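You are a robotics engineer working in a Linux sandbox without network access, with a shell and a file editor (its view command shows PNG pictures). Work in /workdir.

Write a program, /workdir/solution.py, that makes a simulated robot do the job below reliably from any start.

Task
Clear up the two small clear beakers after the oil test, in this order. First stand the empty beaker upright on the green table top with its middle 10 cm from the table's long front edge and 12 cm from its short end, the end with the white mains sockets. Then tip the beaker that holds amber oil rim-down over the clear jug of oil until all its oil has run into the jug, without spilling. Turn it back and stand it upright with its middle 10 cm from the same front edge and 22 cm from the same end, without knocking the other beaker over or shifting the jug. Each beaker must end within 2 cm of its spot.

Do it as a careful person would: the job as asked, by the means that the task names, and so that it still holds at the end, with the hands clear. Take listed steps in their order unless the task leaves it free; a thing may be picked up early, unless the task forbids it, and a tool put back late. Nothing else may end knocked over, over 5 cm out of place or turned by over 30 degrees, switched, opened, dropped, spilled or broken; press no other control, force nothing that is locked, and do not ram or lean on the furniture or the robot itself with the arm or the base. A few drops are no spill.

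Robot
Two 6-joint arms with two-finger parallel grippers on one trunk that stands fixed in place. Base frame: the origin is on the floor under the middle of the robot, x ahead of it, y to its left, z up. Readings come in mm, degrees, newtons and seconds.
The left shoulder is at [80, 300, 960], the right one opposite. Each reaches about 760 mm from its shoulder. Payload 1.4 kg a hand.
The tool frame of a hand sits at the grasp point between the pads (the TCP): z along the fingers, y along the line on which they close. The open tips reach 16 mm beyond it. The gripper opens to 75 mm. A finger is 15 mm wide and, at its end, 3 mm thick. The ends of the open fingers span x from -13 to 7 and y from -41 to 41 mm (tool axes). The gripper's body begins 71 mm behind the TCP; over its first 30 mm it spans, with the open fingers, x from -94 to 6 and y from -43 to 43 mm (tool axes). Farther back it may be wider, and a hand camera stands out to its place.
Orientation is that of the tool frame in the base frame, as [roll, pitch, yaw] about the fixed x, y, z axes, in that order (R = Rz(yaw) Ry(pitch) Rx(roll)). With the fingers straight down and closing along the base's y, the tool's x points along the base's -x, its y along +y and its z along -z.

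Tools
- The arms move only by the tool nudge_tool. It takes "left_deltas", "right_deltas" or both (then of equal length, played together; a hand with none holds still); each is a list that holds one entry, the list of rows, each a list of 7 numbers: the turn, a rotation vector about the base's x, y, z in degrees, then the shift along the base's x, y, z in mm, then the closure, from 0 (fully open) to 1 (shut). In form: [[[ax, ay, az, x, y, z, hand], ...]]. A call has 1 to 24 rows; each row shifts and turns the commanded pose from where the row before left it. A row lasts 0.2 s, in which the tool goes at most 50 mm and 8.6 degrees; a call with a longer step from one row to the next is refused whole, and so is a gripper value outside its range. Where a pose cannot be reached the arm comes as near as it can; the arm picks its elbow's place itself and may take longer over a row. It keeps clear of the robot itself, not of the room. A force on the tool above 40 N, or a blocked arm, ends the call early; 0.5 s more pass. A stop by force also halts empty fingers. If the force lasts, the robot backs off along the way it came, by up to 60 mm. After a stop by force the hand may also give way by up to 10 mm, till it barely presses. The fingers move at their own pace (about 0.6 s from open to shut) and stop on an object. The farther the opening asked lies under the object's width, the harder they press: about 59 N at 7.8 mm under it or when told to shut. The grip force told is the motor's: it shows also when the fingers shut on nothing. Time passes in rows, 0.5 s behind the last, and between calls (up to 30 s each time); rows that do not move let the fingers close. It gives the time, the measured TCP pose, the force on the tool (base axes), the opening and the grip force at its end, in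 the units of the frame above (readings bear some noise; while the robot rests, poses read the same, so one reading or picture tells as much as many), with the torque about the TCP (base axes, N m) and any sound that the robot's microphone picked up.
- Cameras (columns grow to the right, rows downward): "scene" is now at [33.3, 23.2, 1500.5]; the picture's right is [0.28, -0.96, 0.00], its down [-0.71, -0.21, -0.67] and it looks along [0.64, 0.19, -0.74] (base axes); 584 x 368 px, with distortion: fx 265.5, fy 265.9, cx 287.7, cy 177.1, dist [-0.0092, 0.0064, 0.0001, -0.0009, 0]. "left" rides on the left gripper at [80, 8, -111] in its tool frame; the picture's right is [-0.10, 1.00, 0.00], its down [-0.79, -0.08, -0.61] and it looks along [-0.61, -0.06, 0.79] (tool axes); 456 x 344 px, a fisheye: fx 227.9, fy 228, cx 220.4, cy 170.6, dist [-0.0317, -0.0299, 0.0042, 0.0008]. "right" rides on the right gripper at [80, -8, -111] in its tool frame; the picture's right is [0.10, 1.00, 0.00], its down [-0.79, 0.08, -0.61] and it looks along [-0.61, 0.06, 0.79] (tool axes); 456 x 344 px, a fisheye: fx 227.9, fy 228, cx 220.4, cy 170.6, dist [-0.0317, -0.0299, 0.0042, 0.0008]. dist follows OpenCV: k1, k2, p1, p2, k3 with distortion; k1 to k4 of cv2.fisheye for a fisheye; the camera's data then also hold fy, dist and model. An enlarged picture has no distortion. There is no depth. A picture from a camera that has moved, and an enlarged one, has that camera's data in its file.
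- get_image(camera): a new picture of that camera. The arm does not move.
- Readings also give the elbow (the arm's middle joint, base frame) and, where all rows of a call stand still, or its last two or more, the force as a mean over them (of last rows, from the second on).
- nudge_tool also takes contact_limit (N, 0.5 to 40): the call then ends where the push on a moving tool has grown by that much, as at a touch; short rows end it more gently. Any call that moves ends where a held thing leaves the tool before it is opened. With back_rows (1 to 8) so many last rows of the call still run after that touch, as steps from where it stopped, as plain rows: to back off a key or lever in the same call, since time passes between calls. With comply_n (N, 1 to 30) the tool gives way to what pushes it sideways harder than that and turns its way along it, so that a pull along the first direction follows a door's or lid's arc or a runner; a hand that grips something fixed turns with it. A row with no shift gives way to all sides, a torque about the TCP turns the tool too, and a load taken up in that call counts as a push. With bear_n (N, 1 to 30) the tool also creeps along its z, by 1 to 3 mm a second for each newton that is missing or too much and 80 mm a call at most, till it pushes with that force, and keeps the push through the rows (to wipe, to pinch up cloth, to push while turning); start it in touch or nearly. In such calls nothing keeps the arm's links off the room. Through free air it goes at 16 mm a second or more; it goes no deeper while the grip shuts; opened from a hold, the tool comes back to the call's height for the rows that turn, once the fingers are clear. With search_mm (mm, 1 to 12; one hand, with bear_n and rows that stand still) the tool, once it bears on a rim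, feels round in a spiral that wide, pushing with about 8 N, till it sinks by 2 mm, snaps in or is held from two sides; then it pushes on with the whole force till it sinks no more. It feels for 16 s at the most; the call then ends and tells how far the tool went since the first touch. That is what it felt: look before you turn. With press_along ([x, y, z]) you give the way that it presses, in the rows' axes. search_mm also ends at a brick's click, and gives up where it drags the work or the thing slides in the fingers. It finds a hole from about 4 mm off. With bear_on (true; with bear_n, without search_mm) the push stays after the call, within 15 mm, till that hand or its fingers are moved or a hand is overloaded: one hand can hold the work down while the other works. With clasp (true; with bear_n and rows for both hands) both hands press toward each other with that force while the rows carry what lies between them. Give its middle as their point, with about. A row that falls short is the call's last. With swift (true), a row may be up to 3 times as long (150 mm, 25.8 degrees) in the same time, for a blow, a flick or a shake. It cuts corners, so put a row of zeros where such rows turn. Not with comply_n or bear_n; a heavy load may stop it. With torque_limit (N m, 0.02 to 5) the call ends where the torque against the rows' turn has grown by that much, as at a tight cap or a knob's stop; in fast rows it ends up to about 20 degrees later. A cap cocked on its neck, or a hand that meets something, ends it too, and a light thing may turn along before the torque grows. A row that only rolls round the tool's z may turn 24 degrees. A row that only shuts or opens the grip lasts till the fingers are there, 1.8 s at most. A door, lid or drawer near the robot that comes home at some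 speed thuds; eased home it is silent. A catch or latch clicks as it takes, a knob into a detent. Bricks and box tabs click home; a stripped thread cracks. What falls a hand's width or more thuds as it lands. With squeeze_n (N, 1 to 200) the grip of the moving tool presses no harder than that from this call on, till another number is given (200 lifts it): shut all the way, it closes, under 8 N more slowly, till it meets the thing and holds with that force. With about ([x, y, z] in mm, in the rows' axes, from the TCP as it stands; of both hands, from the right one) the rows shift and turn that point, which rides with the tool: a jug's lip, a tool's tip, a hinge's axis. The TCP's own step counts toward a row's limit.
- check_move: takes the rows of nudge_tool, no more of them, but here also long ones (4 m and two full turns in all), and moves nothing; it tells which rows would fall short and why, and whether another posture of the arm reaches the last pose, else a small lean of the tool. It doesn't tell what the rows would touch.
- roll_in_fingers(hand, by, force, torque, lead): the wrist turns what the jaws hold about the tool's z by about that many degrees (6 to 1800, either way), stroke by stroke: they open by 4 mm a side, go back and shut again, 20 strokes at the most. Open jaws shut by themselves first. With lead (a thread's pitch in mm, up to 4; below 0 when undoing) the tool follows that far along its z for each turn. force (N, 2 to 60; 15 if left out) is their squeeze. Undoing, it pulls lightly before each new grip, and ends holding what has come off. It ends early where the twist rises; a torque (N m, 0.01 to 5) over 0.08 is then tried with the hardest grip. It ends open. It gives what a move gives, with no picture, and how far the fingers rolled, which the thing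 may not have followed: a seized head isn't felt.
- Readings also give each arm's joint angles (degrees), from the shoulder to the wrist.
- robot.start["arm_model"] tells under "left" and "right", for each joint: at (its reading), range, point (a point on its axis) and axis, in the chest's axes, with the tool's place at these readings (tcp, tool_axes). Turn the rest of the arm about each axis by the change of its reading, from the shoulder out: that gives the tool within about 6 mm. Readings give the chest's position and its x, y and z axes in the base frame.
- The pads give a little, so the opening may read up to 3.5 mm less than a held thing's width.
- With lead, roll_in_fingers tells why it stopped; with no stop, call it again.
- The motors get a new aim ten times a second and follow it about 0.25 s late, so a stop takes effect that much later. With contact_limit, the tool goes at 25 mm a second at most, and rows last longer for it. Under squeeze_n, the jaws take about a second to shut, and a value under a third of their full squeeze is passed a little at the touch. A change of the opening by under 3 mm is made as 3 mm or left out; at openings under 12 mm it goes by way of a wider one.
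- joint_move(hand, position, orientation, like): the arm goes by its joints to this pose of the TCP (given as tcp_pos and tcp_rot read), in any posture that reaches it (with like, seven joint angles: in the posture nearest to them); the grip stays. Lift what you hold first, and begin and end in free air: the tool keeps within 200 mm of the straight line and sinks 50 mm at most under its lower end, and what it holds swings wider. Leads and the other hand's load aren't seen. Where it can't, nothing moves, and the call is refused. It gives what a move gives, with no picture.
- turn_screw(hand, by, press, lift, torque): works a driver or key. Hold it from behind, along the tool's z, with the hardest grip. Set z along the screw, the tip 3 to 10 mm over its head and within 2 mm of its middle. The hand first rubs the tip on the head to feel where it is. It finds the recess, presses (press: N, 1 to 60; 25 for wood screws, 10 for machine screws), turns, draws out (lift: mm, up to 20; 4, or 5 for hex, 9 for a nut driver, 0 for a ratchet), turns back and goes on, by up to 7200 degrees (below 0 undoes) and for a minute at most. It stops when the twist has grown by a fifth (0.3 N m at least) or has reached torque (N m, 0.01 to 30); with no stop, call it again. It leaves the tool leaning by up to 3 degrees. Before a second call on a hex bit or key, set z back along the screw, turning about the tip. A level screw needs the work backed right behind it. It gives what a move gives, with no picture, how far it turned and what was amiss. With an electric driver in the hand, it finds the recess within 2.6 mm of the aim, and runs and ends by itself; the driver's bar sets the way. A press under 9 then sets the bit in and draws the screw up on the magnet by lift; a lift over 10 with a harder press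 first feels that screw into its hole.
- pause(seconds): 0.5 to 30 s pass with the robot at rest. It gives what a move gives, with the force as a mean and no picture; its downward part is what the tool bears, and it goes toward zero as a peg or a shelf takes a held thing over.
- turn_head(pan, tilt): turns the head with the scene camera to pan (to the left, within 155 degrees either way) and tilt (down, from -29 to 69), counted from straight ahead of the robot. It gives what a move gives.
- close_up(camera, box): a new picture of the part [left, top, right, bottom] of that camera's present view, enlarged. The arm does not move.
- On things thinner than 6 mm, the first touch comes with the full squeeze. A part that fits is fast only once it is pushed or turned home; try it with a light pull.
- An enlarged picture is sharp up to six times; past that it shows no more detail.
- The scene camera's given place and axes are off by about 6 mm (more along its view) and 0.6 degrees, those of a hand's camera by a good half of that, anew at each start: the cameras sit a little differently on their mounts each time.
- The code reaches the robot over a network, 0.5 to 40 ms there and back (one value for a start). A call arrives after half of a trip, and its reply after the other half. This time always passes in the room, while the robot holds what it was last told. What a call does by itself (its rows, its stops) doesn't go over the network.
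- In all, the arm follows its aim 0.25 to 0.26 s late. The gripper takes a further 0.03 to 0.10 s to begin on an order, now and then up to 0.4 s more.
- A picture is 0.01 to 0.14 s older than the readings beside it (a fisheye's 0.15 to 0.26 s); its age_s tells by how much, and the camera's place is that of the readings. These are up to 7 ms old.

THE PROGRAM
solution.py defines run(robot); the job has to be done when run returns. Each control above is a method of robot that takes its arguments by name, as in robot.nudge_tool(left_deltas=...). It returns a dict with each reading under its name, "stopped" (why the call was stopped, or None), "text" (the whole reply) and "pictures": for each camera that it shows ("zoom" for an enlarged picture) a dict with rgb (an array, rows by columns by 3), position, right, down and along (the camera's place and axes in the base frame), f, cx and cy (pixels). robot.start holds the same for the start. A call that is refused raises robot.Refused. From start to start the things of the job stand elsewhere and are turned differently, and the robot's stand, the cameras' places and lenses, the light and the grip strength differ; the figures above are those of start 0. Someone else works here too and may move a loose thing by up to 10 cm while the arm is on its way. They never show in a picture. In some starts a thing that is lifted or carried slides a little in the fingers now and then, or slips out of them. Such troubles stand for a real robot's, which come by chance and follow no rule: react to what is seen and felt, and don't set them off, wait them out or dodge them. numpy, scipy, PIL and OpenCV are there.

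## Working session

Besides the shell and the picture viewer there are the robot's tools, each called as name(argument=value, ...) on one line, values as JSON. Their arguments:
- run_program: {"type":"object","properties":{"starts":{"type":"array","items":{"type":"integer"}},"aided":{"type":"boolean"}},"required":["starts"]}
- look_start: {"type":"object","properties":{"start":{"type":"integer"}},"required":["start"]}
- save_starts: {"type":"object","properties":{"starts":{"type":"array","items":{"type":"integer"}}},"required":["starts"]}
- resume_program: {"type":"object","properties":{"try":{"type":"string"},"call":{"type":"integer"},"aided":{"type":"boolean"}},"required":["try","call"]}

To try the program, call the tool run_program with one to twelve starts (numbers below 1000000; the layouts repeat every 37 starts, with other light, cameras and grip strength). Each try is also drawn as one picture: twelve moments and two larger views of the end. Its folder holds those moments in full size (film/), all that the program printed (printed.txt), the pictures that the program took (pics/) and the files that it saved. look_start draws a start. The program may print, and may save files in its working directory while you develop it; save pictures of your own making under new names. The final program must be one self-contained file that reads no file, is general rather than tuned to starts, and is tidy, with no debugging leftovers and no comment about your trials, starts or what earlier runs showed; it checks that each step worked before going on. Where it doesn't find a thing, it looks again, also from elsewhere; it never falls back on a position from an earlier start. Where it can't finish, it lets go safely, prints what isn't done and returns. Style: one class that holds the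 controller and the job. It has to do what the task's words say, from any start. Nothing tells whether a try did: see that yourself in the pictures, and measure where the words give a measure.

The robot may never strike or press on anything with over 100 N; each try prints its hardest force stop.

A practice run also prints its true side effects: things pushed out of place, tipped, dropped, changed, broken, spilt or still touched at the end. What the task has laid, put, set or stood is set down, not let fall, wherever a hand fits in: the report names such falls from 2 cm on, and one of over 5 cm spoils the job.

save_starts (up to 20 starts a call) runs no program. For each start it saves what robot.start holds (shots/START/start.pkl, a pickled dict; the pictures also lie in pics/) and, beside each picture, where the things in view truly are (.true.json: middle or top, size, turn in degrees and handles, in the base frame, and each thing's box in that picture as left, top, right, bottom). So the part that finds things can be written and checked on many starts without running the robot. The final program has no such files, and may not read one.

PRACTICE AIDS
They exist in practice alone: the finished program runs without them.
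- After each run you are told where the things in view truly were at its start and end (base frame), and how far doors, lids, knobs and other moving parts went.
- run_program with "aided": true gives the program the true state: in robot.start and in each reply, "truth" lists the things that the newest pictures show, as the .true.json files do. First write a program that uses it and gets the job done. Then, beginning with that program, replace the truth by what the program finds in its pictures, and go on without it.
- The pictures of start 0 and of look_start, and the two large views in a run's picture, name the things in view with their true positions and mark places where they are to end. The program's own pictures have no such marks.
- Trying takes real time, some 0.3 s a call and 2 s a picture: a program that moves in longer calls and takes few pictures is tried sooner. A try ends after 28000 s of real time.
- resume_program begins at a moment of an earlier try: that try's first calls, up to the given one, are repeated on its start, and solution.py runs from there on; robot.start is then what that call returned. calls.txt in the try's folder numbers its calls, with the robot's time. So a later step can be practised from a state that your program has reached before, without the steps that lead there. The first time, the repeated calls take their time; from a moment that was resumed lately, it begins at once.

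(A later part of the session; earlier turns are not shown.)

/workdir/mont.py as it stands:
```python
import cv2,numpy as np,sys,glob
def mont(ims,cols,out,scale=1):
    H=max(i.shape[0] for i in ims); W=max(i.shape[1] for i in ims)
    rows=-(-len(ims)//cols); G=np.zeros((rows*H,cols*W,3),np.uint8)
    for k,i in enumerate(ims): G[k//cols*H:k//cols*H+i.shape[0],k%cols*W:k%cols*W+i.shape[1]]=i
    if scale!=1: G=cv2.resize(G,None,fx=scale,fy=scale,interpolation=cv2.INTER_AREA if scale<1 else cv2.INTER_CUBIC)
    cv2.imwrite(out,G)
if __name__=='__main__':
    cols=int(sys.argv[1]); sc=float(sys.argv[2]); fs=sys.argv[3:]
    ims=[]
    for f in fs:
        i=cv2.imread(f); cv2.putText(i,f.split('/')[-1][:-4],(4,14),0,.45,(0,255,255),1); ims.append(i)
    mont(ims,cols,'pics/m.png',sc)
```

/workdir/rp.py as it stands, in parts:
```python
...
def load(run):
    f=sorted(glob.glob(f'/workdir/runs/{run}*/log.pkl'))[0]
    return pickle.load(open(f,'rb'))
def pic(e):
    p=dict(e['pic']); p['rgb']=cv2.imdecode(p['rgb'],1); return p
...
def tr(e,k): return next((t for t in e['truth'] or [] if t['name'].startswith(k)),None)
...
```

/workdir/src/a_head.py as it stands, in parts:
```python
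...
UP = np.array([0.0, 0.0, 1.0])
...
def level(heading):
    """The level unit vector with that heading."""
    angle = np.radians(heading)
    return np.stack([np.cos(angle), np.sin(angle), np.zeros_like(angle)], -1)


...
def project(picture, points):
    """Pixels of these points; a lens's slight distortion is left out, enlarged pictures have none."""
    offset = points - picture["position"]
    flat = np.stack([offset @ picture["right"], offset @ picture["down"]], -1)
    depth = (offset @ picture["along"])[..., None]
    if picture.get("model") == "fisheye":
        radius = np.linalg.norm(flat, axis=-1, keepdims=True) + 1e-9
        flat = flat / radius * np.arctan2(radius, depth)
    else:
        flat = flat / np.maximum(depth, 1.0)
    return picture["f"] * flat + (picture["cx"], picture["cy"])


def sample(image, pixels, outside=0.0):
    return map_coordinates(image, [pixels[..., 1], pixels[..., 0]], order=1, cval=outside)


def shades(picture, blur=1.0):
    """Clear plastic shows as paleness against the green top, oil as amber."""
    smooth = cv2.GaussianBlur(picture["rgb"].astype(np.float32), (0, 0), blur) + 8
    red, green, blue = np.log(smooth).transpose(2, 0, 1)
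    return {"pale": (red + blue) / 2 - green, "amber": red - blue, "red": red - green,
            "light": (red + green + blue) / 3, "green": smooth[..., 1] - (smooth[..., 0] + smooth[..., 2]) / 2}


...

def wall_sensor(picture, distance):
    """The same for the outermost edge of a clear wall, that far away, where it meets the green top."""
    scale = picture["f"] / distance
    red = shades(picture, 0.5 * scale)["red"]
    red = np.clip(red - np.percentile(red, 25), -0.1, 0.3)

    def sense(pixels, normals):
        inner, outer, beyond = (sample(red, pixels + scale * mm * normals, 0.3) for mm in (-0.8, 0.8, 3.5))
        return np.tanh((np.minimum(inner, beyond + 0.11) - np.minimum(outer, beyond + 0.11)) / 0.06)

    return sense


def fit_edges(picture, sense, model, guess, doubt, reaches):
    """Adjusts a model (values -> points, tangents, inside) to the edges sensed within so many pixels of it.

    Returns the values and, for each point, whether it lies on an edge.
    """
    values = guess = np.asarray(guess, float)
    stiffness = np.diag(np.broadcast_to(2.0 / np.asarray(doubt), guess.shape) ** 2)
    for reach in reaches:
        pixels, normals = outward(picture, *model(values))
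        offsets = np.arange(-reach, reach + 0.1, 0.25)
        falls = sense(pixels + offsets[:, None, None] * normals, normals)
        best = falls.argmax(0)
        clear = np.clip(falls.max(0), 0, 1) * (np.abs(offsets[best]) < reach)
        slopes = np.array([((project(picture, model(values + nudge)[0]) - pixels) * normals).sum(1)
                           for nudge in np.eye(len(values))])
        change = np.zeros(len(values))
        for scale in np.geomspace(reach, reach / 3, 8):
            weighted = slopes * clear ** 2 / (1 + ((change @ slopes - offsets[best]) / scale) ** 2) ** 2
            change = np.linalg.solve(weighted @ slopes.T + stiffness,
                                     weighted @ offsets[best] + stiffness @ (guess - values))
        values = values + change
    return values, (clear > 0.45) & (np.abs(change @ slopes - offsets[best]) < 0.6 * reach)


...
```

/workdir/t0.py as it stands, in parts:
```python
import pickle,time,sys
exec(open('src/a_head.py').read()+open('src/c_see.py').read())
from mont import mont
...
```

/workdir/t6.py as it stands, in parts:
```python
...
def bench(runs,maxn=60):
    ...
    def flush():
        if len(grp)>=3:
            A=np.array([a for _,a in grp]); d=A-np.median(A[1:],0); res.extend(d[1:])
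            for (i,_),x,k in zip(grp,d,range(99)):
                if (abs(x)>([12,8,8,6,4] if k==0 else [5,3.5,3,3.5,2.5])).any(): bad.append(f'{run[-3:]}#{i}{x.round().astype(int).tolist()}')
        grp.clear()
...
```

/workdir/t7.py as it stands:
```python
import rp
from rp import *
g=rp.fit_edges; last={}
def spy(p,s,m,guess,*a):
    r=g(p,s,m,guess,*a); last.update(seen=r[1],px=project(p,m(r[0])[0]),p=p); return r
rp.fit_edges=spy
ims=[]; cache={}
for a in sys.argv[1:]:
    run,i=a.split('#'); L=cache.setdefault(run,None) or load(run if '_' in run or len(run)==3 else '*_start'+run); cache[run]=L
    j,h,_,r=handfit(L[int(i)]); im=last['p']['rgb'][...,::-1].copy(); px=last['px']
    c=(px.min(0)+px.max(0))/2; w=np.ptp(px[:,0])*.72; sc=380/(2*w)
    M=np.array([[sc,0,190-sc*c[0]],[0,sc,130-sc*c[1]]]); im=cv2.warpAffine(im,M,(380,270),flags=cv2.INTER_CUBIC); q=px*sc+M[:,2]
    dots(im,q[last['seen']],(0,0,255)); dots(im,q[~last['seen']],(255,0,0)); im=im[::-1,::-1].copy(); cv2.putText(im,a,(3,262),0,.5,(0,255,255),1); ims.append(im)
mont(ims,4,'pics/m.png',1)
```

```bash
cd /workdir && cat > t10.py <<'E'
import t6,rp
from rp import *
def mk(w,l0,top,s,s2,d,far,bl):
    def wall_sensor(picture,distance):
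        scale=picture['f']/distance
        sh=shades(picture,bl*scale); red,light=sh['red'],sh['light']
        lo=np.percentile(red,25); L=np.median(light[red<lo])
        f=np.clip(red-lo,-.1,top)-w*np.maximum(light-L-l0,0)
        def sense(px,n):
            a,b,c=(sample(f,px+scale*mm*n,top) for mm in(-d,d,far))
            step=a-b
            return step/np.hypot(step,s)/(1+(np.maximum(b-c,0)/s2)**2)
        return sense
    return wall_sensor
runs=[f[5:] for p in('010','011') for f in sorted(glob.glob(f'runs/{p}*'))]
if __name__=='__main__':
  for a in eval(sys.argv[1]):
    rp.wall_sensor=mk(*a); print(a); t6.bench(runs,45); sys.stdout.flush()
E
export OMP_NUM_THREADS=1; python3 t10.py "[(0,.15,.26,.05,.08,.6,2.5,.35),(.6,.15,.26,.05,.08,.6,2.5,.35)]" > /tmp/o1 & python3 t10.py "[(.6,.25,.26,.05,1,.6,2.5,.35),(.6,.25,.2,.04,.1,.5,2.5,.4)]" > /tmp/o2; wait; cat /tmp/o1 /tmp/o2
```

```text
(0, 0.15, 0.26, 0.05, 0.08, 0.6, 2.5, 0.35)
145 pics; rms [2.7 1.  1.2 0.5 0.5] held [-1.   0.   0.9 -1.1] [2.9 0.3 2.7 3.4] shares [0.6 0.1 0.3]
rt2#8[0, 3, 3, -2, 0] rt2#23lNone[0.6, 0.7, 1.0] rt2#30H[-6, 0, 0, 0] t37#11lNone[0.2, 0.0, 0.8] t37#12lNone[0.2, 0.0, 0.6] t37#18lNone[0.6, 0.1, 0.2] t37#19lNone[0.1, 0.0, 0.6] t37#25lNone[0.3, 0.0, 0.4] t37#31lNone[0.3, 0.0, 0.4] t37#37lNone[0.2, 0.0, 0.6] t37#43lNone[0.4, 0.0, 0.1] t45#34H[5, 0, 8, -13] t45#35H[8, 0, 7, -14] t50#15cNone[0.6, 0.8, 0.0] t50#21lNone[0.6, 0.2, 0.0] t50#27lNone[0.6, 0.2, 0.0] t50#33lNone[0.6, 0.0, 0.0] t50#34lNone[0.0, 0.6, 0.1] t56#13cNone[0.1, 1.0, 0.4] t56#14cNone[0.2, 1.0, 0.6] t62#13cNone[0.3, 0.8, 0.6] t62#14cNone[0.3, 0.8, 0.5] t62#25[3, -3, 4, 3, -4] t62#26[19, 2, -7, 2, -4] t62#40H[-2, 0, 4, -6] t71#8[1, 5, 0, 1, 0] t71#25H[-3, 0, 6, -3]
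(0.6, 0.15, 0.26, 0.05, 0.08, 0.6, 2.5, 0.35)
145 pics; rms [4.2 1.1 1.5 0.6 0.4] held [-0.2  0.1  2.3 -2.8] [2.9 0.3 3.3 3.6] shares [0.4 0.5 0.3]
rt2#8lNone[0.6, 0.6, 1.0] rt2#13lNone[0.6, 0.4, 1.0] rt2#7[3, 4, -2, 7, -1] rt2#23[-12, 0, 3, -2, -1] rt2#38lNone[0.0, 0.9, 0.8] rt2#39lNone[0.6, 1.0, 0.6] rt2#40H[-3, 0, 9, -6] rt2#42H[-4, 0, 9, -5] t37#11lNone[0.6, 0.8, 1.0] t37#19lNone[0.6, 1.0, 0.2] t37#31lNone[0.5, 1.0, 1.0] t37#37lNone[0.6, 0.9, 1.0] t44#13lNone[0.4, 0.6, 0.6] t44#9[7, 1, -3, 1, 0] t44#24[14, 0, -5, 0, 0] t44#26[-6, 0, 2, 0, 0] t45#8lNone[0.4, 0.7, 0.2] t45#9lNone[0.6, 0.4, 0.6] t45#10lNone[0.6, 0.6, 0.4] t45#34H[5, 0, 7, -12] t45#35H[8, 0, 8, -15] t45#41lNone[0.5, 0.6, 0.8] t50#9lNone[0.4, 1.0, 0.2] t50#10lNone[0.4, 0.8, 0.6] t50#11lNone[0.0, 0.9, 0.6] t50#34lNone[0.0, 0.8, 0.0] t50#40lNone[0.2, 1.0, 0.8] t50#42lNone[0.4, 0.8, 0.6] t50#43lNone[0.4, 0.9, 0.6] t50#44lNone[0.2, 1.0, 0.8] t56#7lNone[0.2, 0.4, 1.0] t56#13cNone[0.2, 0.8, 0.6] t56#14H[2, 0, 3, -9] t56#21[-6, 2, 2, -1, 0] t62#9lNone[0.1, 0.6, 0.8] t62#10lNone[0.2, 0.6, 1.0] t62#13cNone[0.4, 1.0, 0.6] t62#14H[5, 0, 6, -8] t62#26lNone[0.6, 1.0, 0.5] t62#28[1, 0, 3, 0, 0] t62#40H[-2, 0, 4, -7] t67#9lNone[0.4, 0.4, 1.0] t67#21[-8, 3, 3, -1, -1] t67#24[-7, 1, 3, -1, -1] t67#37cNone[0.5, 0.6, 0.6] t71#10lNone[0.2, 0.9, 0.8] t71#11lNone[0.4, 0.6, 1.0] t71#25H[-2, 0, 10, -7] t71#21[-12, -2, -2, -1, 0] t71#22[-7, 0, 1, -1, 0] t71#36H[-2, 0, 6, -4] t71#42lNone[0.5, 0.8, 1.0] t71#43lNone[0.6, 1.0, 0.3] t71#44lNone[0.5, 0.6, 1.0]
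(0.6, 0.25, 0.26, 0.05, 1, 0.6, 2.5, 0.35)
145 pics; rms [4.7 1.1 1.8 0.7 0.5] held [-0.4  0.1  1.  -1.4] [3.4 0.3 2.9 3.5] shares [0.6 0.5 0.4]
rt2#7[4, 4, -2, 6, -1] rt2#8[0, 3, 3, -2, 0] rt2#23[-25, 2, 10, -3, -1] rt2#30H[-7, 0, 0, 0] t37#11lNone[0.5, 0.7, 0.8] t37#19lNone[0.5, 1.0, 0.4] t37#31lNone[0.4, 0.4, 0.8] t37#37lNone[0.6, 0.4, 0.8] t37#43lNone[0.6, 0.4, 0.9] t44#7lNone[0.5, 0.9, 0.2] t44#23[1, -4, -8, -1, -2] t45#9lNone[0.4, 0.6, 0.5] t45#10lNone[0.5, 0.4, 0.6] t45#34H[6, 0, 8, -13] t45#35H[8, 0, 7, -13] t45#41lNone[0.5, 0.6, 0.8] t50#34lNone[0.0, 0.8, 0.0] t50#40lNone[0.4, 1.0, 0.7] t56#7lNone[0.5, 0.3, 1.0] t56#13cNone[0.2, 0.8, 0.5] t56#14cNone[0.2, 0.3, 0.2] t56#21[5, 2, -1, 0, 0] t56#24[-9, -2, 2, 0, 0] t62#13cNone[0.4, 1.0, 0.6] t62#14H[5, 0, 6, -8] t62#30H[7, -1, -5, 2] t62#25[6, -3, 2, 2, -5] t67#22[13, -3, -5, 0, 1] t67#23[-7, 0, 2, 0, 0] t67#24[-15, 1, 5, -1, -1] t71#8[1, 4, 0, 1, 0] t71#25H[-3, 0, 7, -3] t71#24[6, -1, -2, 0, 1] t71#42lNone[0.6, 0.9, 0.3] t71#44lNone[0.6, 0.6, 0.9]
(0.6, 0.25, 0.2, 0.04, 0.1, 0.5, 2.5, 0.4)
145 pics; rms [3.6 1.2 1.3 0.7 0.4] held [-1.1  0.   1.4 -1.6] [3.1 0.3 2.8 3.5] shares [0.6 0.4 0.3]
rt2#7[3, 3, -2, 6, -1] rt2#8[0, 3, 3, -2, 0] rt2#23[-12, 0, 6, -3, 0] rt2#24[6, -2, -2, 1, 1] rt2#30H[-7, 0, 0, 0] t37#11lNone[0.4, 0.8, 1.0] t37#19lNone[0.5, 1.0, 0.3] t37#25lNone[0.5, 1.0, 0.0] t37#37lNone[0.4, 0.9, 1.0] t37#43lNone[0.6, 1.0, 0.0] t44#26[-6, -2, 3, 0, 1] t45#8lNone[0.4, 0.8, 0.6] t45#9lNone[0.2, 0.6, 0.5] t45#10lNone[0.6, 0.7, 0.6] t45#20lNone[0.6, 1.0, 0.4] t45#22[7, -1, -2, 1, 0] t45#23[-7, 1, 2, -1, 0] t45#34H[4, 0, 8, -12] t45#35H[7, 0, 7, -14] t45#41[42, 48, 31, 1, -1] t50#34lNone[0.0, 0.8, 0.2] t50#40lNone[0.3, 1.0, 0.8] t56#7lNone[0.4, 0.2, 1.0] t56#13cNone[0.2, 1.0, 0.7] t56#14cNone[0.4, 0.2, 0.2] t56#21[8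, 2, -2, 0, 0] t56#22[6, 0, -1, 0, 0] t56#23[-9, -1, 1, 0, 0] t56#24[-6, 0, 1, 0, 0] t62#13cNone[0.4, 1.0, 0.6] t62#14H[5, 0, 6, -8] t62#25[5, -3, 3, 3, -4] t62#40H[-2, 0, 4, -7] t67#8[-11, -1, 2, 0, 1] t67#22lNone[0.5, 1.0, 0.7] t67#25lNone[0.6, 1.0, 0.8] t67#21[-5, 3, 1, 0, 0] t67#23[8, -1, -3, 1, 1] t71#8[1, 4, 0, 1, 0] t71#25H[-3, 0, 7, -3] t71#42lNone[0.6, 0.8, 1.0]
```

```bash
cd /workdir && cat > t10.py <<'E'
import t6,rp
from rp import *
def mk(l0,sl,top,s,s2,d,far,bl):
    def wall_sensor(picture,distance):
        scale=picture['f']/distance
        sh=shades(picture,bl*scale); red,light=sh['red'],sh['light']
        lo=np.percentile(red,25); L=np.median(light[red<lo])
        f=np.clip(red-lo,-.1,top); g=np.maximum(light-L,0)
        def sense(px,n):
            a,b,c=(sample(f,px+scale*mm*n,top) for mm in(-d,d,far))
            A,B,C=(sample(g,px+scale*mm*n,0) for mm in(-d,d,far))
            step=a-b; dark=B-A
            return np.maximum(step/np.hypot(step,s)/(1+(np.maximum(b-c,0)/s2)**2), dark/np.hypot(dark,sl)*(C>l0)/(1+((C-B)/.1)**2))
        return sense
    return wall_sensor
runs=[f[5:] for p in('010','011') for f in sorted(glob.glob(f'runs/{p}*'))]
if __name__=='__main__':
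  for a in eval(sys.argv[1]):
    rp.wall_sensor=mk(*a); print(a); t6.bench(runs,45); sys.stdout.flush()
E
export OMP_NUM_THREADS=1; python3 t10.py "[(.3,.08,.26,.05,.08,.6,2.5,.35),(.2,.06,.26,.04,.08,.6,3.5,.35)]" > /tmp/o1 & python3 t10.py "[(.3,.06,.26,.035,.06,.5,2.5,.3),(.3,.06,.3,.05,.06,.8,3,.45)]" > /tmp/o2; wait; cat /tmp/o1 /tmp/o2
```

```text
(0.3, 0.08, 0.26, 0.05, 0.08, 0.6, 2.5, 0.35)
145 pics; rms [2.8 1.2 1.2 0.5 0.4] held [-0.8  0.   0.9 -1.3] [3.5 0.3 2.9 3.5] shares [0.7 0.5 0.4]
rt2#8[0, 3, 3, -2, 0] rt2#23lNone[0.6, 0.6, 1.0] rt2#30H[-9, 0, 4, -6] t37#11lNone[0.4, 1.0, 0.8] t37#12lNone[0.4, 1.0, 0.5] t37#18lNone[0.6, 0.9, 0.8] t37#19lNone[0.4, 1.0, 0.4] t37#37lNone[0.5, 0.8, 1.0] t44#24[8, 2, -1, 0, -1] t44#26[0, 0, 3, 0, 0] t45#22[10, -3, -4, 1, 1] t45#34H[5, 0, 8, -13] t45#35H[8, 0, 7, -14] t50#34lNone[0.0, 0.7, 0.2] t56#13cNone[0.2, 0.9, 0.6] t56#14cNone[0.2, 1.0, 0.5] t56#21[8, 4, -3, 0, -1] t62#13cNone[0.4, 1.0, 0.5] t62#30H[8, -1, -5, 1] t62#25[4, -3, 3, 3, -4] t62#40H[-2, 0, 4, -7] t67#24[-13, 2, 2, 0, -1] t71#8[1, 5, 0, 1, 0] t71#25H[-3, 0, 6, -3] t71#23[-7, 0, 4, 0, 0]
(0.2, 0.06, 0.26, 0.04, 0.08, 0.6, 3.5, 0.35)
145 pics; rms [2.5 1.2 1.  0.5 0.4] held [-0.7  0.   1.2 -1.8] [3.2 0.3 2.9 3.8] shares [0.7 0.6 0.5]
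rt2#8[1, 3, 3, -2, 0] rt2#23lNone[0.6, 0.8, 1.0] t37#19lNone[0.5, 0.0, 0.3] t37#25lNone[0.6, 1.0, 1.0] t37#37lNone[0.6, 1.0, 0.8] t37#43lNone[0.6, 0.8, 1.0] t44#24[8, 2, -3, -1, 0] t45#21[-10, 1, 3, 0, -1] t45#34H[5, 0, 8, -13] t45#35H[8, 0, 7, -14] t50#34lNone[0.1, 0.8, 0.2] t56#13cNone[0.2, 0.8, 0.6] t56#14H[1, 0, 4, -10] t56#21[8, 4, -3, 0, -1] t62#13cNone[0.6, 1.0, 0.6] t62#14H[5, 0, 6, -9] t62#30H[9, 0, -5, 0] t62#40H[-2, 0, 4, -7] t67#23[-8, 2, 2, 1, 1] t67#25[-7, 2, 3, 0, 0] t71#8[1, 5, 0, 1, 0] t71#25H[-3, 0, 6, -3]
(0.3, 0.06, 0.26, 0.035, 0.06, 0.5, 2.5, 0.3)
145 pics; rms [3.  1.2 1.5 0.5 0.4] held [-1.2  0.   1.3 -1.5] [3.5 0.3 3.  3.6] shares [0.7 0.6 0.4]
rt2#8[0, 3, 3, -2, 0] rt2#23lNone[0.6, 0.9, 1.0] rt2#30H[-13, 1, 6, -6] rt2#40H[-3, 0, 9, -6] t37#19lNone[0.6, 0.4, 0.4] t37#31lNone[0.4, 1.0, 0.6] t37#37lNone[0.5, 0.8, 0.2] t44#24[7, 2, -1, -1, -1] t45#22[14, -2, -8, 1, 0] t45#34H[5, 0, 8, -13] t45#35H[8, 0, 7, -14] t50#34lNone[0.1, 0.8, 0.2] t56#13cNone[0.2, 0.9, 0.6] t56#14cNone[0.4, 0.9, 0.6] t56#21[8, 4, -4, 0, -1] t56#22[-2, 1, 3, 0, 0] t62#13cNone[0.4, 1.0, 0.6] t62#25[1, -2, 5, 3, -4] t62#40H[-2, 0, 4, -7] t67#23[-5, 0, 2, 0, 0] t67#24[3, -4, -3, 0, -1] t67#25[-8, 3, 1, 0, -1] t71#7lNone[0.2, 1.0, 0.8] t71#25H[-3, 0, 6, -3] t71#21[20, -4, -13, 0, 1] t71#22[7, -3, -3, -1, 0] t71#43[6, 2, -1, 0, -1] t71#44[-6, -2, 1, 0, 1]
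(0.3, 0.06, 0.3, 0.05, 0.06, 0.8, 3, 0.45)
145 pics; rms [2.6 1.1 1.  0.6 0.4] held [-1.1  0.   1.1 -1.4] [3.2 0.3 2.8 3.3] shares [0.7 0.5 0.4]
rt2#8lNone[0.6, 0.6, 0.8] rt2#23lNone[0.6, 0.6, 1.0] rt2#30H[-8, 0, 0, 0] t37#12lNone[0.3, 1.0, 0.4] t37#18lNone[0.6, 1.0, 1.0] t37#19lNone[0.4, 1.0, 0.3] t37#25lNone[0.6, 1.0, 0.6] t44#24[8, 2, -3, -1, -1] t45#21[-11, 2, 3, 0, -1] t45#34H[5, 0, 8, -13] t45#35H[8, 0, 7, -14] t50#34lNone[0.0, 0.8, 0.2] t56#13cNone[0.2, 0.8, 0.5] t56#14cNone[0.3, 0.8, 0.4] t56#21[8, 4, -3, -1, -1] t62#13cNone[0.5, 1.0, 0.4] t62#14cNone[0.6, 0.6, 0.6] t62#30H[7, -1, -5, 1] t62#25[1, -2, 5, 3, -4] t62#40H[-2, 0, 4, -6] t67#21lNone[0.5, 0.6, 0.7] t71#8[1, 5, 0, 1, 0] t71#25H[-3, 0, 6, -4] t71#22[-9, 0, 1, 0, 0] t71#24[7, 0, -4, 2, 0] t71#42lNone[0.4, 0.9, 1.0]
```

```bash
cd /workdir && python3 - <<'E'
s=open('src/a_head.py').read()
i=s.index('def wall_sensor'); k=s.index('def fit_edges')
s=s[:i]+'''def wall_sensor(picture, distance):
    """The same for the outermost edge of a clear wall that far away: it pales the green top and dims glare."""
    scale = picture["f"] / distance
    shade = shades(picture, 0.35 * scale)
    red = np.clip(shade["red"] - np.percentile(shade["red"], 25), -0.1, 0.26)
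    glare = np.maximum(shade["light"] - np.median(shade["light"][red < 0]), 0)

    def sense(pixels, normals):
        senses = []
        for image, faint, outside in ((red, 0.04, 0.26), (-glare, 0.06, -0.2)):
            inner, outer, beyond = (sample(image, pixels + scale * mm * normals, outside) for mm in (-0.6, 0.6, 3.5))
            outermost = (beyond < outside) / (1 + (np.maximum(outer - beyond, 0) / 0.08) ** 2)
            senses.append(outermost * (inner - outer) / np.hypot(inner - outer, faint))
        return np.maximum(*senses)

    return sense


'''+s[k:]
open('src/a_head.py','w').write(s)
E
export OMP_NUM_THREADS=1; python3 t6.py 010 011 & python3 t7.py 010#8 010#23 37#19 37#25 44#24 45#21 50#34 56#13 56#14 56#21 62#30 62#40 67#23 67#25 71#8 71#25; wait
```

```text
145 pics; rms [2.  1.2 1.  0.6 0.5] held [-0.8  0.1  1.2 -1.6] [3.4 0.3 3.  3.4] shares [0.8 0.5 0.4]
rt2#8[1, 3, 3, -2, 0] rt2#16cNone[0.6, 0.3, 0.3] t37#25lNone[0.6, 1.0, 1.0] t45#34H[5, 0, 7, -11] t45#35H[8, 0, 7, -13] t50#34lNone[0.0, 0.8, 0.2] t56#13cNone[0.6, 0.8, 0.4] t56#14cNone[0.2, 0.8, 0.3] t56#21[6, 5, -4, 0, -1] t62#13cNone[0.5, 0.9, 0.5] t62#14H[5, 0, 6, -8] t62#30H[8, 0, -5, 0] t67#13H[-7, 0, 6, -5] t67#21[-11, 4, 3, 0, -1] t67#24[3, -3, -3, 0, -2] t71#8[1, 5, 0, 1, 0] t71#25H[-3, 0, 6, -3] t71#22[-6, -2, 1, -1, 1]
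```

View /workdir/pics/m.png

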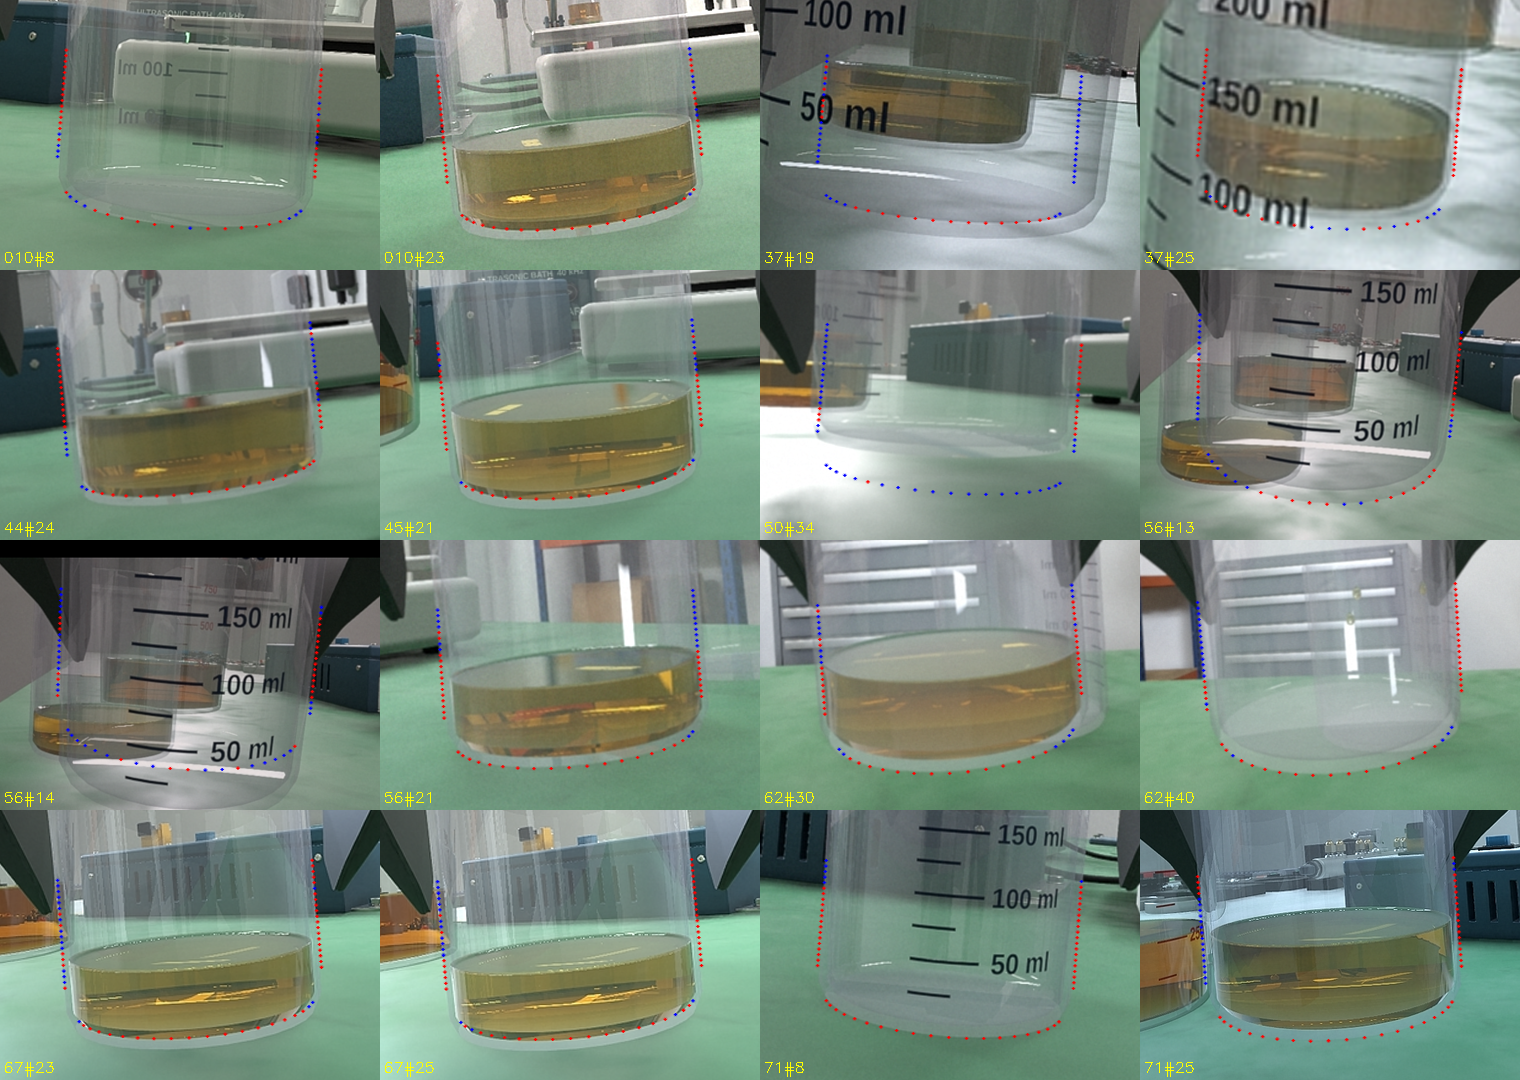

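```bash
cd /workdir && cat > t10.py <<'E'
import t6,rp
from rp import *
def mk(top,s,s2,d,fars,bl):
    def wall_sensor(picture,distance):
        scale = picture["f"] / distance
        shade = shades(picture, bl * scale)
        red = np.clip(shade["red"] - np.percentile(shade["red"], 25), -0.1, top)
        glare = np.maximum(shade["light"] - np.median(shade["light"][red < 0]), 0)
        def sense(pixels, normals):
            senses = []
            for image, faint, outside in ((red, s, top), (-glare, 0.06, -0.2)):
                inner, outer, *beyond = (sample(image, pixels + scale * mm * normals, outside) for mm in (-d, d, *fars))
                beyond=np.min(beyond,0)
                outermost = (beyond < outside) / (1 + (np.maximum(outer - beyond, 0) / s2) ** 2)
                senses.append(outermost * (inner - outer) / np.hypot(inner - outer, faint))
            return np.maximum(*senses)
        return sense
    return wall_sensor
runs=[f[5:] for p in('010','011') for f in sorted(glob.glob(f'runs/{p}*'))]
if __name__=='__main__':
  for a in eval(sys.argv[1]):
    rp.wall_sensor=mk(*a); print(a); t6.bench(runs,45); sys.stdout.flush()
E
export OMP_NUM_THREADS=1; python3 t10.py "[(.26,.04,.08,.6,(5,),.35),(.26,.04,.06,.7,(2.5,5),.35),(.2,.03,.08,.7,(4.5,),.4)]" > /tmp/o1 & python3 t10.py "[(.26,.03,.08,.8,(4.5,),.4),(.3,.03,.1,.6,(4.5,),.4),(.3,.04,.07,1,(5,),.45)]" > /tmp/o2; wait; cat /tmp/o1 /tmp/o2
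```

```text
(0.26, 0.04, 0.08, 0.6, (5,), 0.35)
145 pics; rms [1.4 0.9 0.8 0.6 0.4] held [-0.9  0.   0.9 -1.1] [3.1 0.3 2.6 3.2] shares [0.8 0.6 0.4]
rt2#8lNone[0.6, 0.7, 0.6] rt2#23[-1, -1, 4, -3, 0] rt2#30H[-7, 0, 0, 0] t37#19lNone[0.2, 0.8, 0.4] t37#25lNone[0.6, 1.0, 0.9] t37#31lNone[0.4, 1.0, 0.2] t37#37lNone[0.5, 1.0, 1.0] t45#34H[5, 0, 7, -11] t45#35H[8, 0, 7, -14] t50#34lNone[0.1, 0.8, 0.2] t56#13cNone[0.6, 0.7, 0.4] t56#14cNone[0.2, 0.7, 0.4] t56#24[-5, -2, 1, 0, 1] t62#13cNone[0.4, 0.8, 0.6] t62#30H[6, 1, -3, -2] t62#25[1, -2, 5, 3, -4] t67#24lNone[0.4, 0.8, 0.8] t71#8[1, 5, 0, 1, 0] t71#22[-8, -1, 1, -1, 0]
(0.26, 0.04, 0.06, 0.7, (2.5, 5), 0.35)
145 pics; rms [2.3 1.2 1.1 0.6 0.4] held [-1.   0.   1.  -1.3] [3.4 0.3 2.8 3.2] shares [0.7 0.5 0.4]
rt2#8[-8, 4, 5, -2, -1] rt2#16cNone[0.6, 0.4, 0.6] rt2#24[-8, 3, 1, 0, -1] rt2#30H[-7, 0, 0, 0] t37#19lNone[0.2, 0.9, 0.4] t37#25lNone[0.6, 1.0, 1.0] t37#37lNone[0.6, 1.0, 0.2] t44#24[6, 2, -4, 0, -1] t45#9[8, -3, -1, 0, 0] t45#34H[5, -1, 6, -10] t45#35H[8, 0, 7, -14] t50#21lNone[0.6, 0.0, 0.5] t50#33lNone[0.6, 0.0, 0.4] t50#34lNone[0.0, 0.8, 0.2] t56#13cNone[0.6, 0.6, 0.4] t56#14cNone[0.4, 0.6, 0.5] t62#11cNone[0.4, 0.4, 0.6] t62#13cNone[0.4, 1.0, 0.5] t62#30H[9, 0, -5, 0] t62#28[1, 0, 3, -1, 0] t67#24lNone[0.6, 1.0, 0.8] t71#8[1, 5, 0, 1, 0] t71#25H[-2, 0, 7, -4] t71#24[7, 2, 0, 1, 0]
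(0.2, 0.03, 0.08, 0.7, (4.5,), 0.4)
145 pics; rms [2.9 1.  1.3 0.7 0.3] held [-1.   0.   1.2 -1.8] [3.1 0.3 2.8 4.1] shares [0.7 0.4 0.3]
rt2#8[-9, 4, 5, -2, -1] rt2#16cNone[0.5, 0.4, 0.2] rt2#23[-17, 2, 8, -3, -2] rt2#30H[-8, 0, 0, 1] t37#11lNone[0.6, 1.0, 1.0] t37#19lNone[0.2, 0.9, 0.4] t45#9[9, 0, -1, 0, 0] t45#34H[4, 0, 9, -16] t45#35H[8, 0, 7, -15] t50#21lNone[0.6, 1.0, 0.2] t50#34lNone[0.2, 0.8, 0.2] t56#13H[1, 0, 4, -11] t56#14H[1, 0, 4, -10] t56#21[8, 2, -1, -1, 0] t62#13cNone[0.6, 1.0, 0.6] t62#30cNone[0.6, 0.8, 0.4] t67#23lNone[0.6, 1.0, 0.4] t67#24lNone[0.5, 1.0, 0.8] t67#36H[-6, 1, 3, -2] t71#8[0, 5, 0, 1, 0] t71#25H[-3, 1, 7, -4]
(0.26, 0.03, 0.08, 0.8, (4.5,), 0.4)
145 pics; rms [1.3 1.1 0.9 0.7 0.3] held [-0.9  0.   0.9 -1.3] [3.3 0.3 2.6 3.1] shares [0.7 0.6 0.4]
rt2#16cNone[0.4, 0.4, 0.2] rt2#23[-2, -1, 4, -3, 0] rt2#30H[-9, 0, 1, 1] t37#19lNone[0.2, 1.0, 0.4] t45#34H[5, -1, 6, -10] t45#35H[8, 0, 7, -14] t50#21lNone[0.6, 1.0, 0.2] t50#34lNone[0.2, 0.8, 0.2] t56#13cNone[0.5, 0.8, 0.4] t56#14cNone[0.2, 0.9, 0.4] t56#21[6, 4, -3, 0, -1] t62#13cNone[0.5, 1.0, 0.6] t62#30H[6, 1, -2, -3] t62#25[-2, -1, 6, 3, -4] t67#24lNone[0.3, 1.0, 0.6] t71#8[0, 5, 0, 1, 0] t71#25H[-3, 1, 7, -5]
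(0.3, 0.03, 0.1, 0.6, (4.5,), 0.4)
145 pics; rms [1.3 1.  0.9 0.6 0.3] held [-0.6  0.   0.9 -1.5] [3.2 0.3 2.9 3.7] shares [0.8 0.6 0.4]
rt2#16H[7, 1, -3, 1] rt2#26H[-6, 0, 1, 0] t37#19lNone[0.2, 1.0, 0.4] t37#25lNone[0.6, 1.0, 0.8] t37#31lNone[0.6, 1.0, 0.4] t37#37lNone[0.5, 1.0, 0.5] t37#43lNone[0.6, 0.8, 1.0] t45#34H[5, -1, 7, -11] t45#35H[8, 0, 7, -14] t50#34lNone[0.1, 0.8, 0.4] t56#13H[2, 0, 9, -15] t56#14cNone[0.4, 0.7, 0.2] t56#24[-5, -2, 1, 0, 1] t62#13cNone[0.6, 1.0, 0.6] t67#24lNone[0.3, 1.0, 0.6] t67#25[5, 0, -3, -1, -1] t71#8[1, 5, 0, 1, 0] t71#25H[-3, 0, 6, -3]
(0.3, 0.04, 0.07, 1, (5,), 0.45)
145 pics; rms [2.7 1.3 1.  0.7 0.5] held [-0.9  0.   1.1 -1.4] [3.4 0.3 2.7 3.4] shares [0.6 0.5 0.3]
rt2#8lNone[0.6, 0.8, 0.4] rt2#16cNone[0.5, 0.1, 0.2] rt2#24[-9, 3, 0, 0, -1] rt2#30H[-9, 0, 1, 1] rt2#42H[-6, 0, 6, -4] t37#19lNone[0.2, 0.9, 0.4] t37#25lNone[0.6, 1.0, 0.8] t37#31lNone[0.5, 1.0, 0.2] t37#37lNone[0.6, 1.0, 0.8] t37#43lNone[0.6, 0.8, 0.8] t45#34H[5, 0, 8, -14] t45#35H[8, 0, 7, -14] t50#34lNone[0.0, 0.8, 0.2] t56#13cNone[0.6, 0.8, 0.4] t56#14cNone[0.3, 0.8, 0.6] t56#22[6, 2, 0, 0, -1] t62#13cNone[0.6, 0.8, 0.6] t62#30H[7, 0, -3, -1] t67#21lNone[0.6, 0.8, 0.3] t67#22lNone[0.6, 0.9, 0.3] t67#24lNone[0.5, 1.0, 0.8] t67#25lNone[0.6, 1.0, 0.2] t71#8[1, 5, 0, 1, 0] t71#24[-18, 7, 6, 0, -1]
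```

```bash
cd /workdir && python3 - <<'E'
s=open('src/a_head.py').read()
s=s.replace('shades(picture, 0.35 * scale)','shades(picture, 0.4 * scale)').replace('25), -0.1, 0.26)','25), -0.1, 0.3)').replace('((red, 0.04, 0.26),','((red, 0.03, 0.3),').replace('(-0.6, 0.6, 3.5)','(-0.6, 0.6, 4.5)').replace('/ 0.08) ** 2)','/ 0.1) ** 2)')
open('src/a_head.py','w').write(s)
E
cat > t11.py <<'E'
from rp import *
ims=[]
for r in sorted(glob.glob('runs/01[01]*')):
    L=load(r[5:]); e=L[4]; p=pic(e); t=tr(e,'oil jug'); J=np.array([*t['centre'][:2],800])-14*level(float(t['yaw']))
    c=project(p,J+70*UP); sc=480/(p['f']*300/np.linalg.norm(J-p['position']))
    M=np.array([[sc,0,240-sc*c[0]],[0,sc,220-sc*c[1]]]); im=cv2.warpAffine(p['rgb'][...,::-1],M,(480,440),flags=cv2.INTER_CUBIC)
    cv2.putText(im,f"{r[5:]} {t['yaw']} x{sc:.1f}",(3,14),0,.5,(0,0,255),1); ims.append(im)
for r in ('008_start3','008_start32','008_start13'):
    print(glob.glob(f'runs/{r}/*'),glob.glob(f'runs/{r}/pics/*png'))
mont(ims,4,'pics/m.png',1)
E
python3 t11.py
```

```text
['runs/008_start3/film', 'runs/008_start3/calls.txt', 'runs/008_start3/solution.py', 'runs/008_start3/printed.txt', 'runs/008_start3/pics', 'runs/008_start3/log.pkl', 'runs/008_start3/film.png'] ['runs/008_start3/pics/011_zoom.png', 'runs/008_start3/pics/008_zoom.png', 'runs/008_start3/pics/000_scene.png', 'runs/008_start3/pics/000_left.png', 'runs/008_start3/pics/007_scene.png', 'runs/008_start3/pics/012_zoom.png', 'runs/008_start3/pics/009_zoom.png', 'runs/008_start3/pics/000_right.png', 'runs/008_start3/pics/010_zoom.png', 'runs/008_start3/pics/013_zoom.png']
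['runs/008_start32/film', 'runs/008_start32/calls.txt', 'runs/008_start32/solution.py', 'runs/008_start32/printed.txt', 'runs/008_start32/pics', 'runs/008_start32/log.pkl', 'runs/008_start32/film.png'] ['runs/008_start32/pics/011_zoom.png', 'runs/008_start32/pics/008_zoom.png', 'runs/008_start32/pics/000_scene.png', 'runs/008_start32/pics/000_left.png', 'runs/008_start32/pics/007_scene.png', 'runs/008_start32/pics/012_zoom.png', 'runs/008_start32/pics/009_zoom.png', 'runs/008_start32/pics/000_right.png', 'runs/008_start32/pics/010_zoom.png', 'runs/008_start32/pics/013_zoom.png']
['runs/008_start13/film', 'runs/008_start13/calls.txt', 'runs/008_start13/solution.py', 'runs/008_start13/printed.txt', 'runs/008_start13/pics', 'runs/008_start13/log.pkl', 'runs/008_start13/film.png'] ['runs/008_start13/pics/011_zoom.png', 'runs/008_start13/pics/008_zoom.png', 'runs/008_start13/pics/000_scene.png', 'runs/008_start13/pics/000_left.png', 'runs/008_start13/pics/007_scene.png', 'runs/008_start13/pics/012_zoom.png', 'runs/008_start13/pics/009_zoom.png', 'runs/008_start13/pics/000_right.png', 'runs/008_start13/pics/010_zoom.png', 'runs/008_start13/pics/013_zoom.png']
```

View /workdir/pics/m.png

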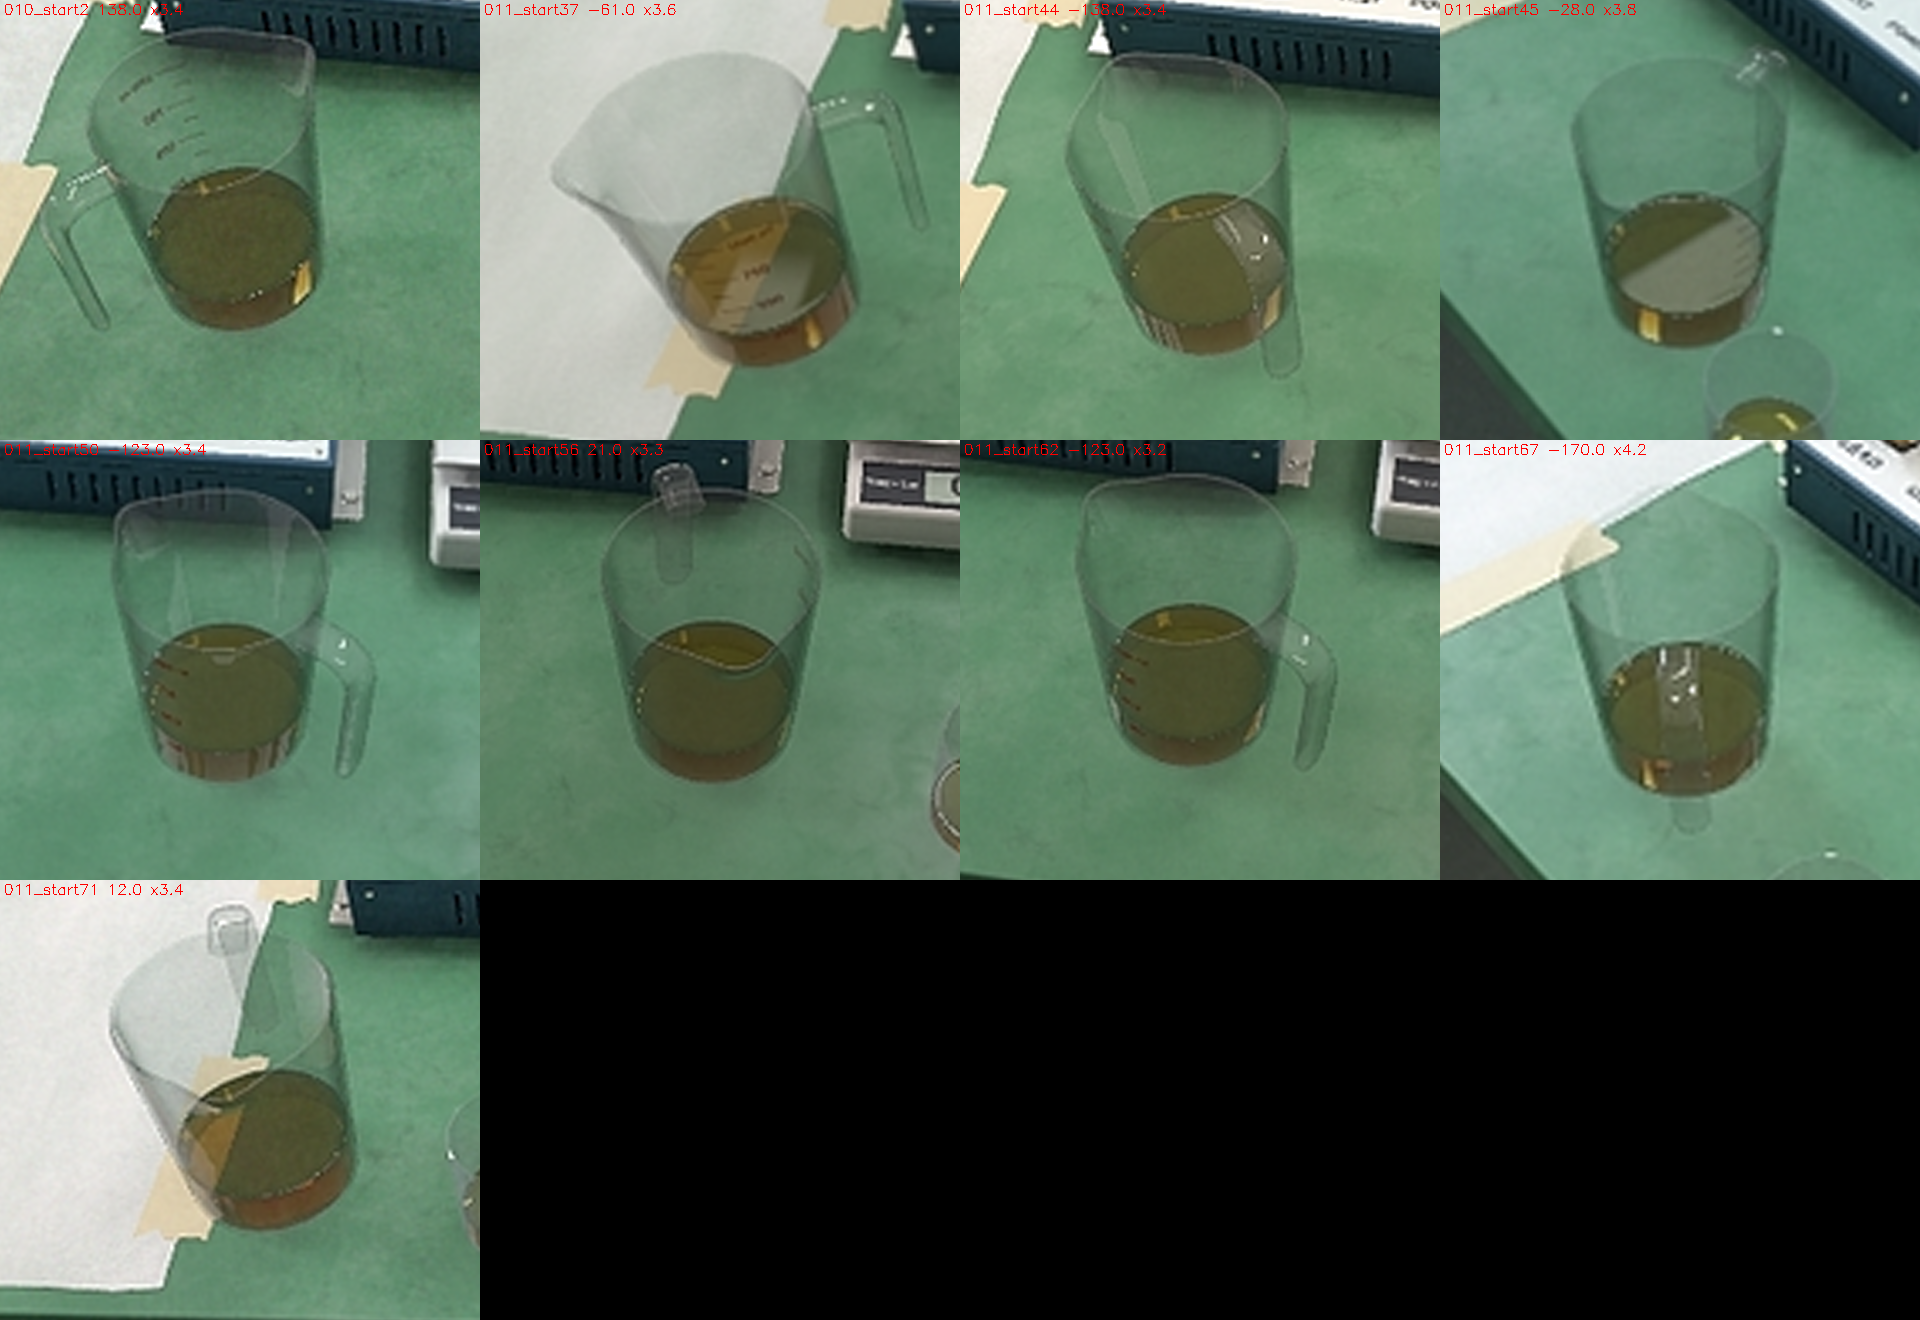

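```bash
cd /workdir && cat t1.py | head -30; python3 - <<'E'
import pickle
L=pickle.load(open('/workdir/runs/008_start3/log.pkl','rb'))
print(type(L),len(L))
for e in L: print(type(e), e.keys() if isinstance(e,dict) else [type(x) for x in e])
E
```

```text
import pickle,time,sys
exec(open('src/a_head.py').read()+open('src/c_see.py').read())
from kin import layout
np.set_printoptions(precision=2,suppress=True,linewidth=220)
for s in (0,1,3,5,6,7,8,12,13,15,18,32):
    L=pickle.load(open(f'runs/008_start{s}/log.pkl','rb')); T=layout(s)
    j=BeakerJob(); j.view=p=L[0]['pic']; t=time.time()
    ok=j.rough_corner(); c0=j.corner-T['corner']; ok2=j.exact_corner(p)
    print(s,ok,ok2,c0,j.corner-T['corner'],np.degrees(np.cross(j.edges,[T['u'],T['v']])[:,2]),np.percentile(shades(p)['pale'],(65,4)))
    sh=shades(p,.7); tt=(np.array([T['u'],T['v']]))
    for im,shape,f,st in((sh['pale'],BEAKER,.006,.03),(np.minimum(sh['amber'],.7),JUG_OIL,.03,.15)):
        for P,seen,m in j.vessels(p,im,shape,f,st):
            n=min('GSJ',key=lambda k:np.linalg.norm(T[k]-P))
            print('    ',n,j.from_edges(P)-tt@(T[n]-T['corner']),round(seen,2),round(m,2),end='')
        print()
    print(time.time()-t)
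<class 'list'> 7
<class 'dict'> dict_keys(['tag', 'pic', 'read', 'truth'])
<class 'dict'> dict_keys(['tag', 'pic', 'read', 'truth'])
<class 'dict'> dict_keys(['tag', 'pic', 'read', 'truth'])
<class 'dict'> dict_keys(['tag', 'pic', 'read', 'truth'])
<class 'dict'> dict_keys(['tag', 'pic', 'read', 'truth'])
<class 'dict'> dict_keys(['tag', 'pic', 'read', 'truth'])
<class 'dict'> dict_keys(['tag', 'pic', 'read', 'truth'])
```

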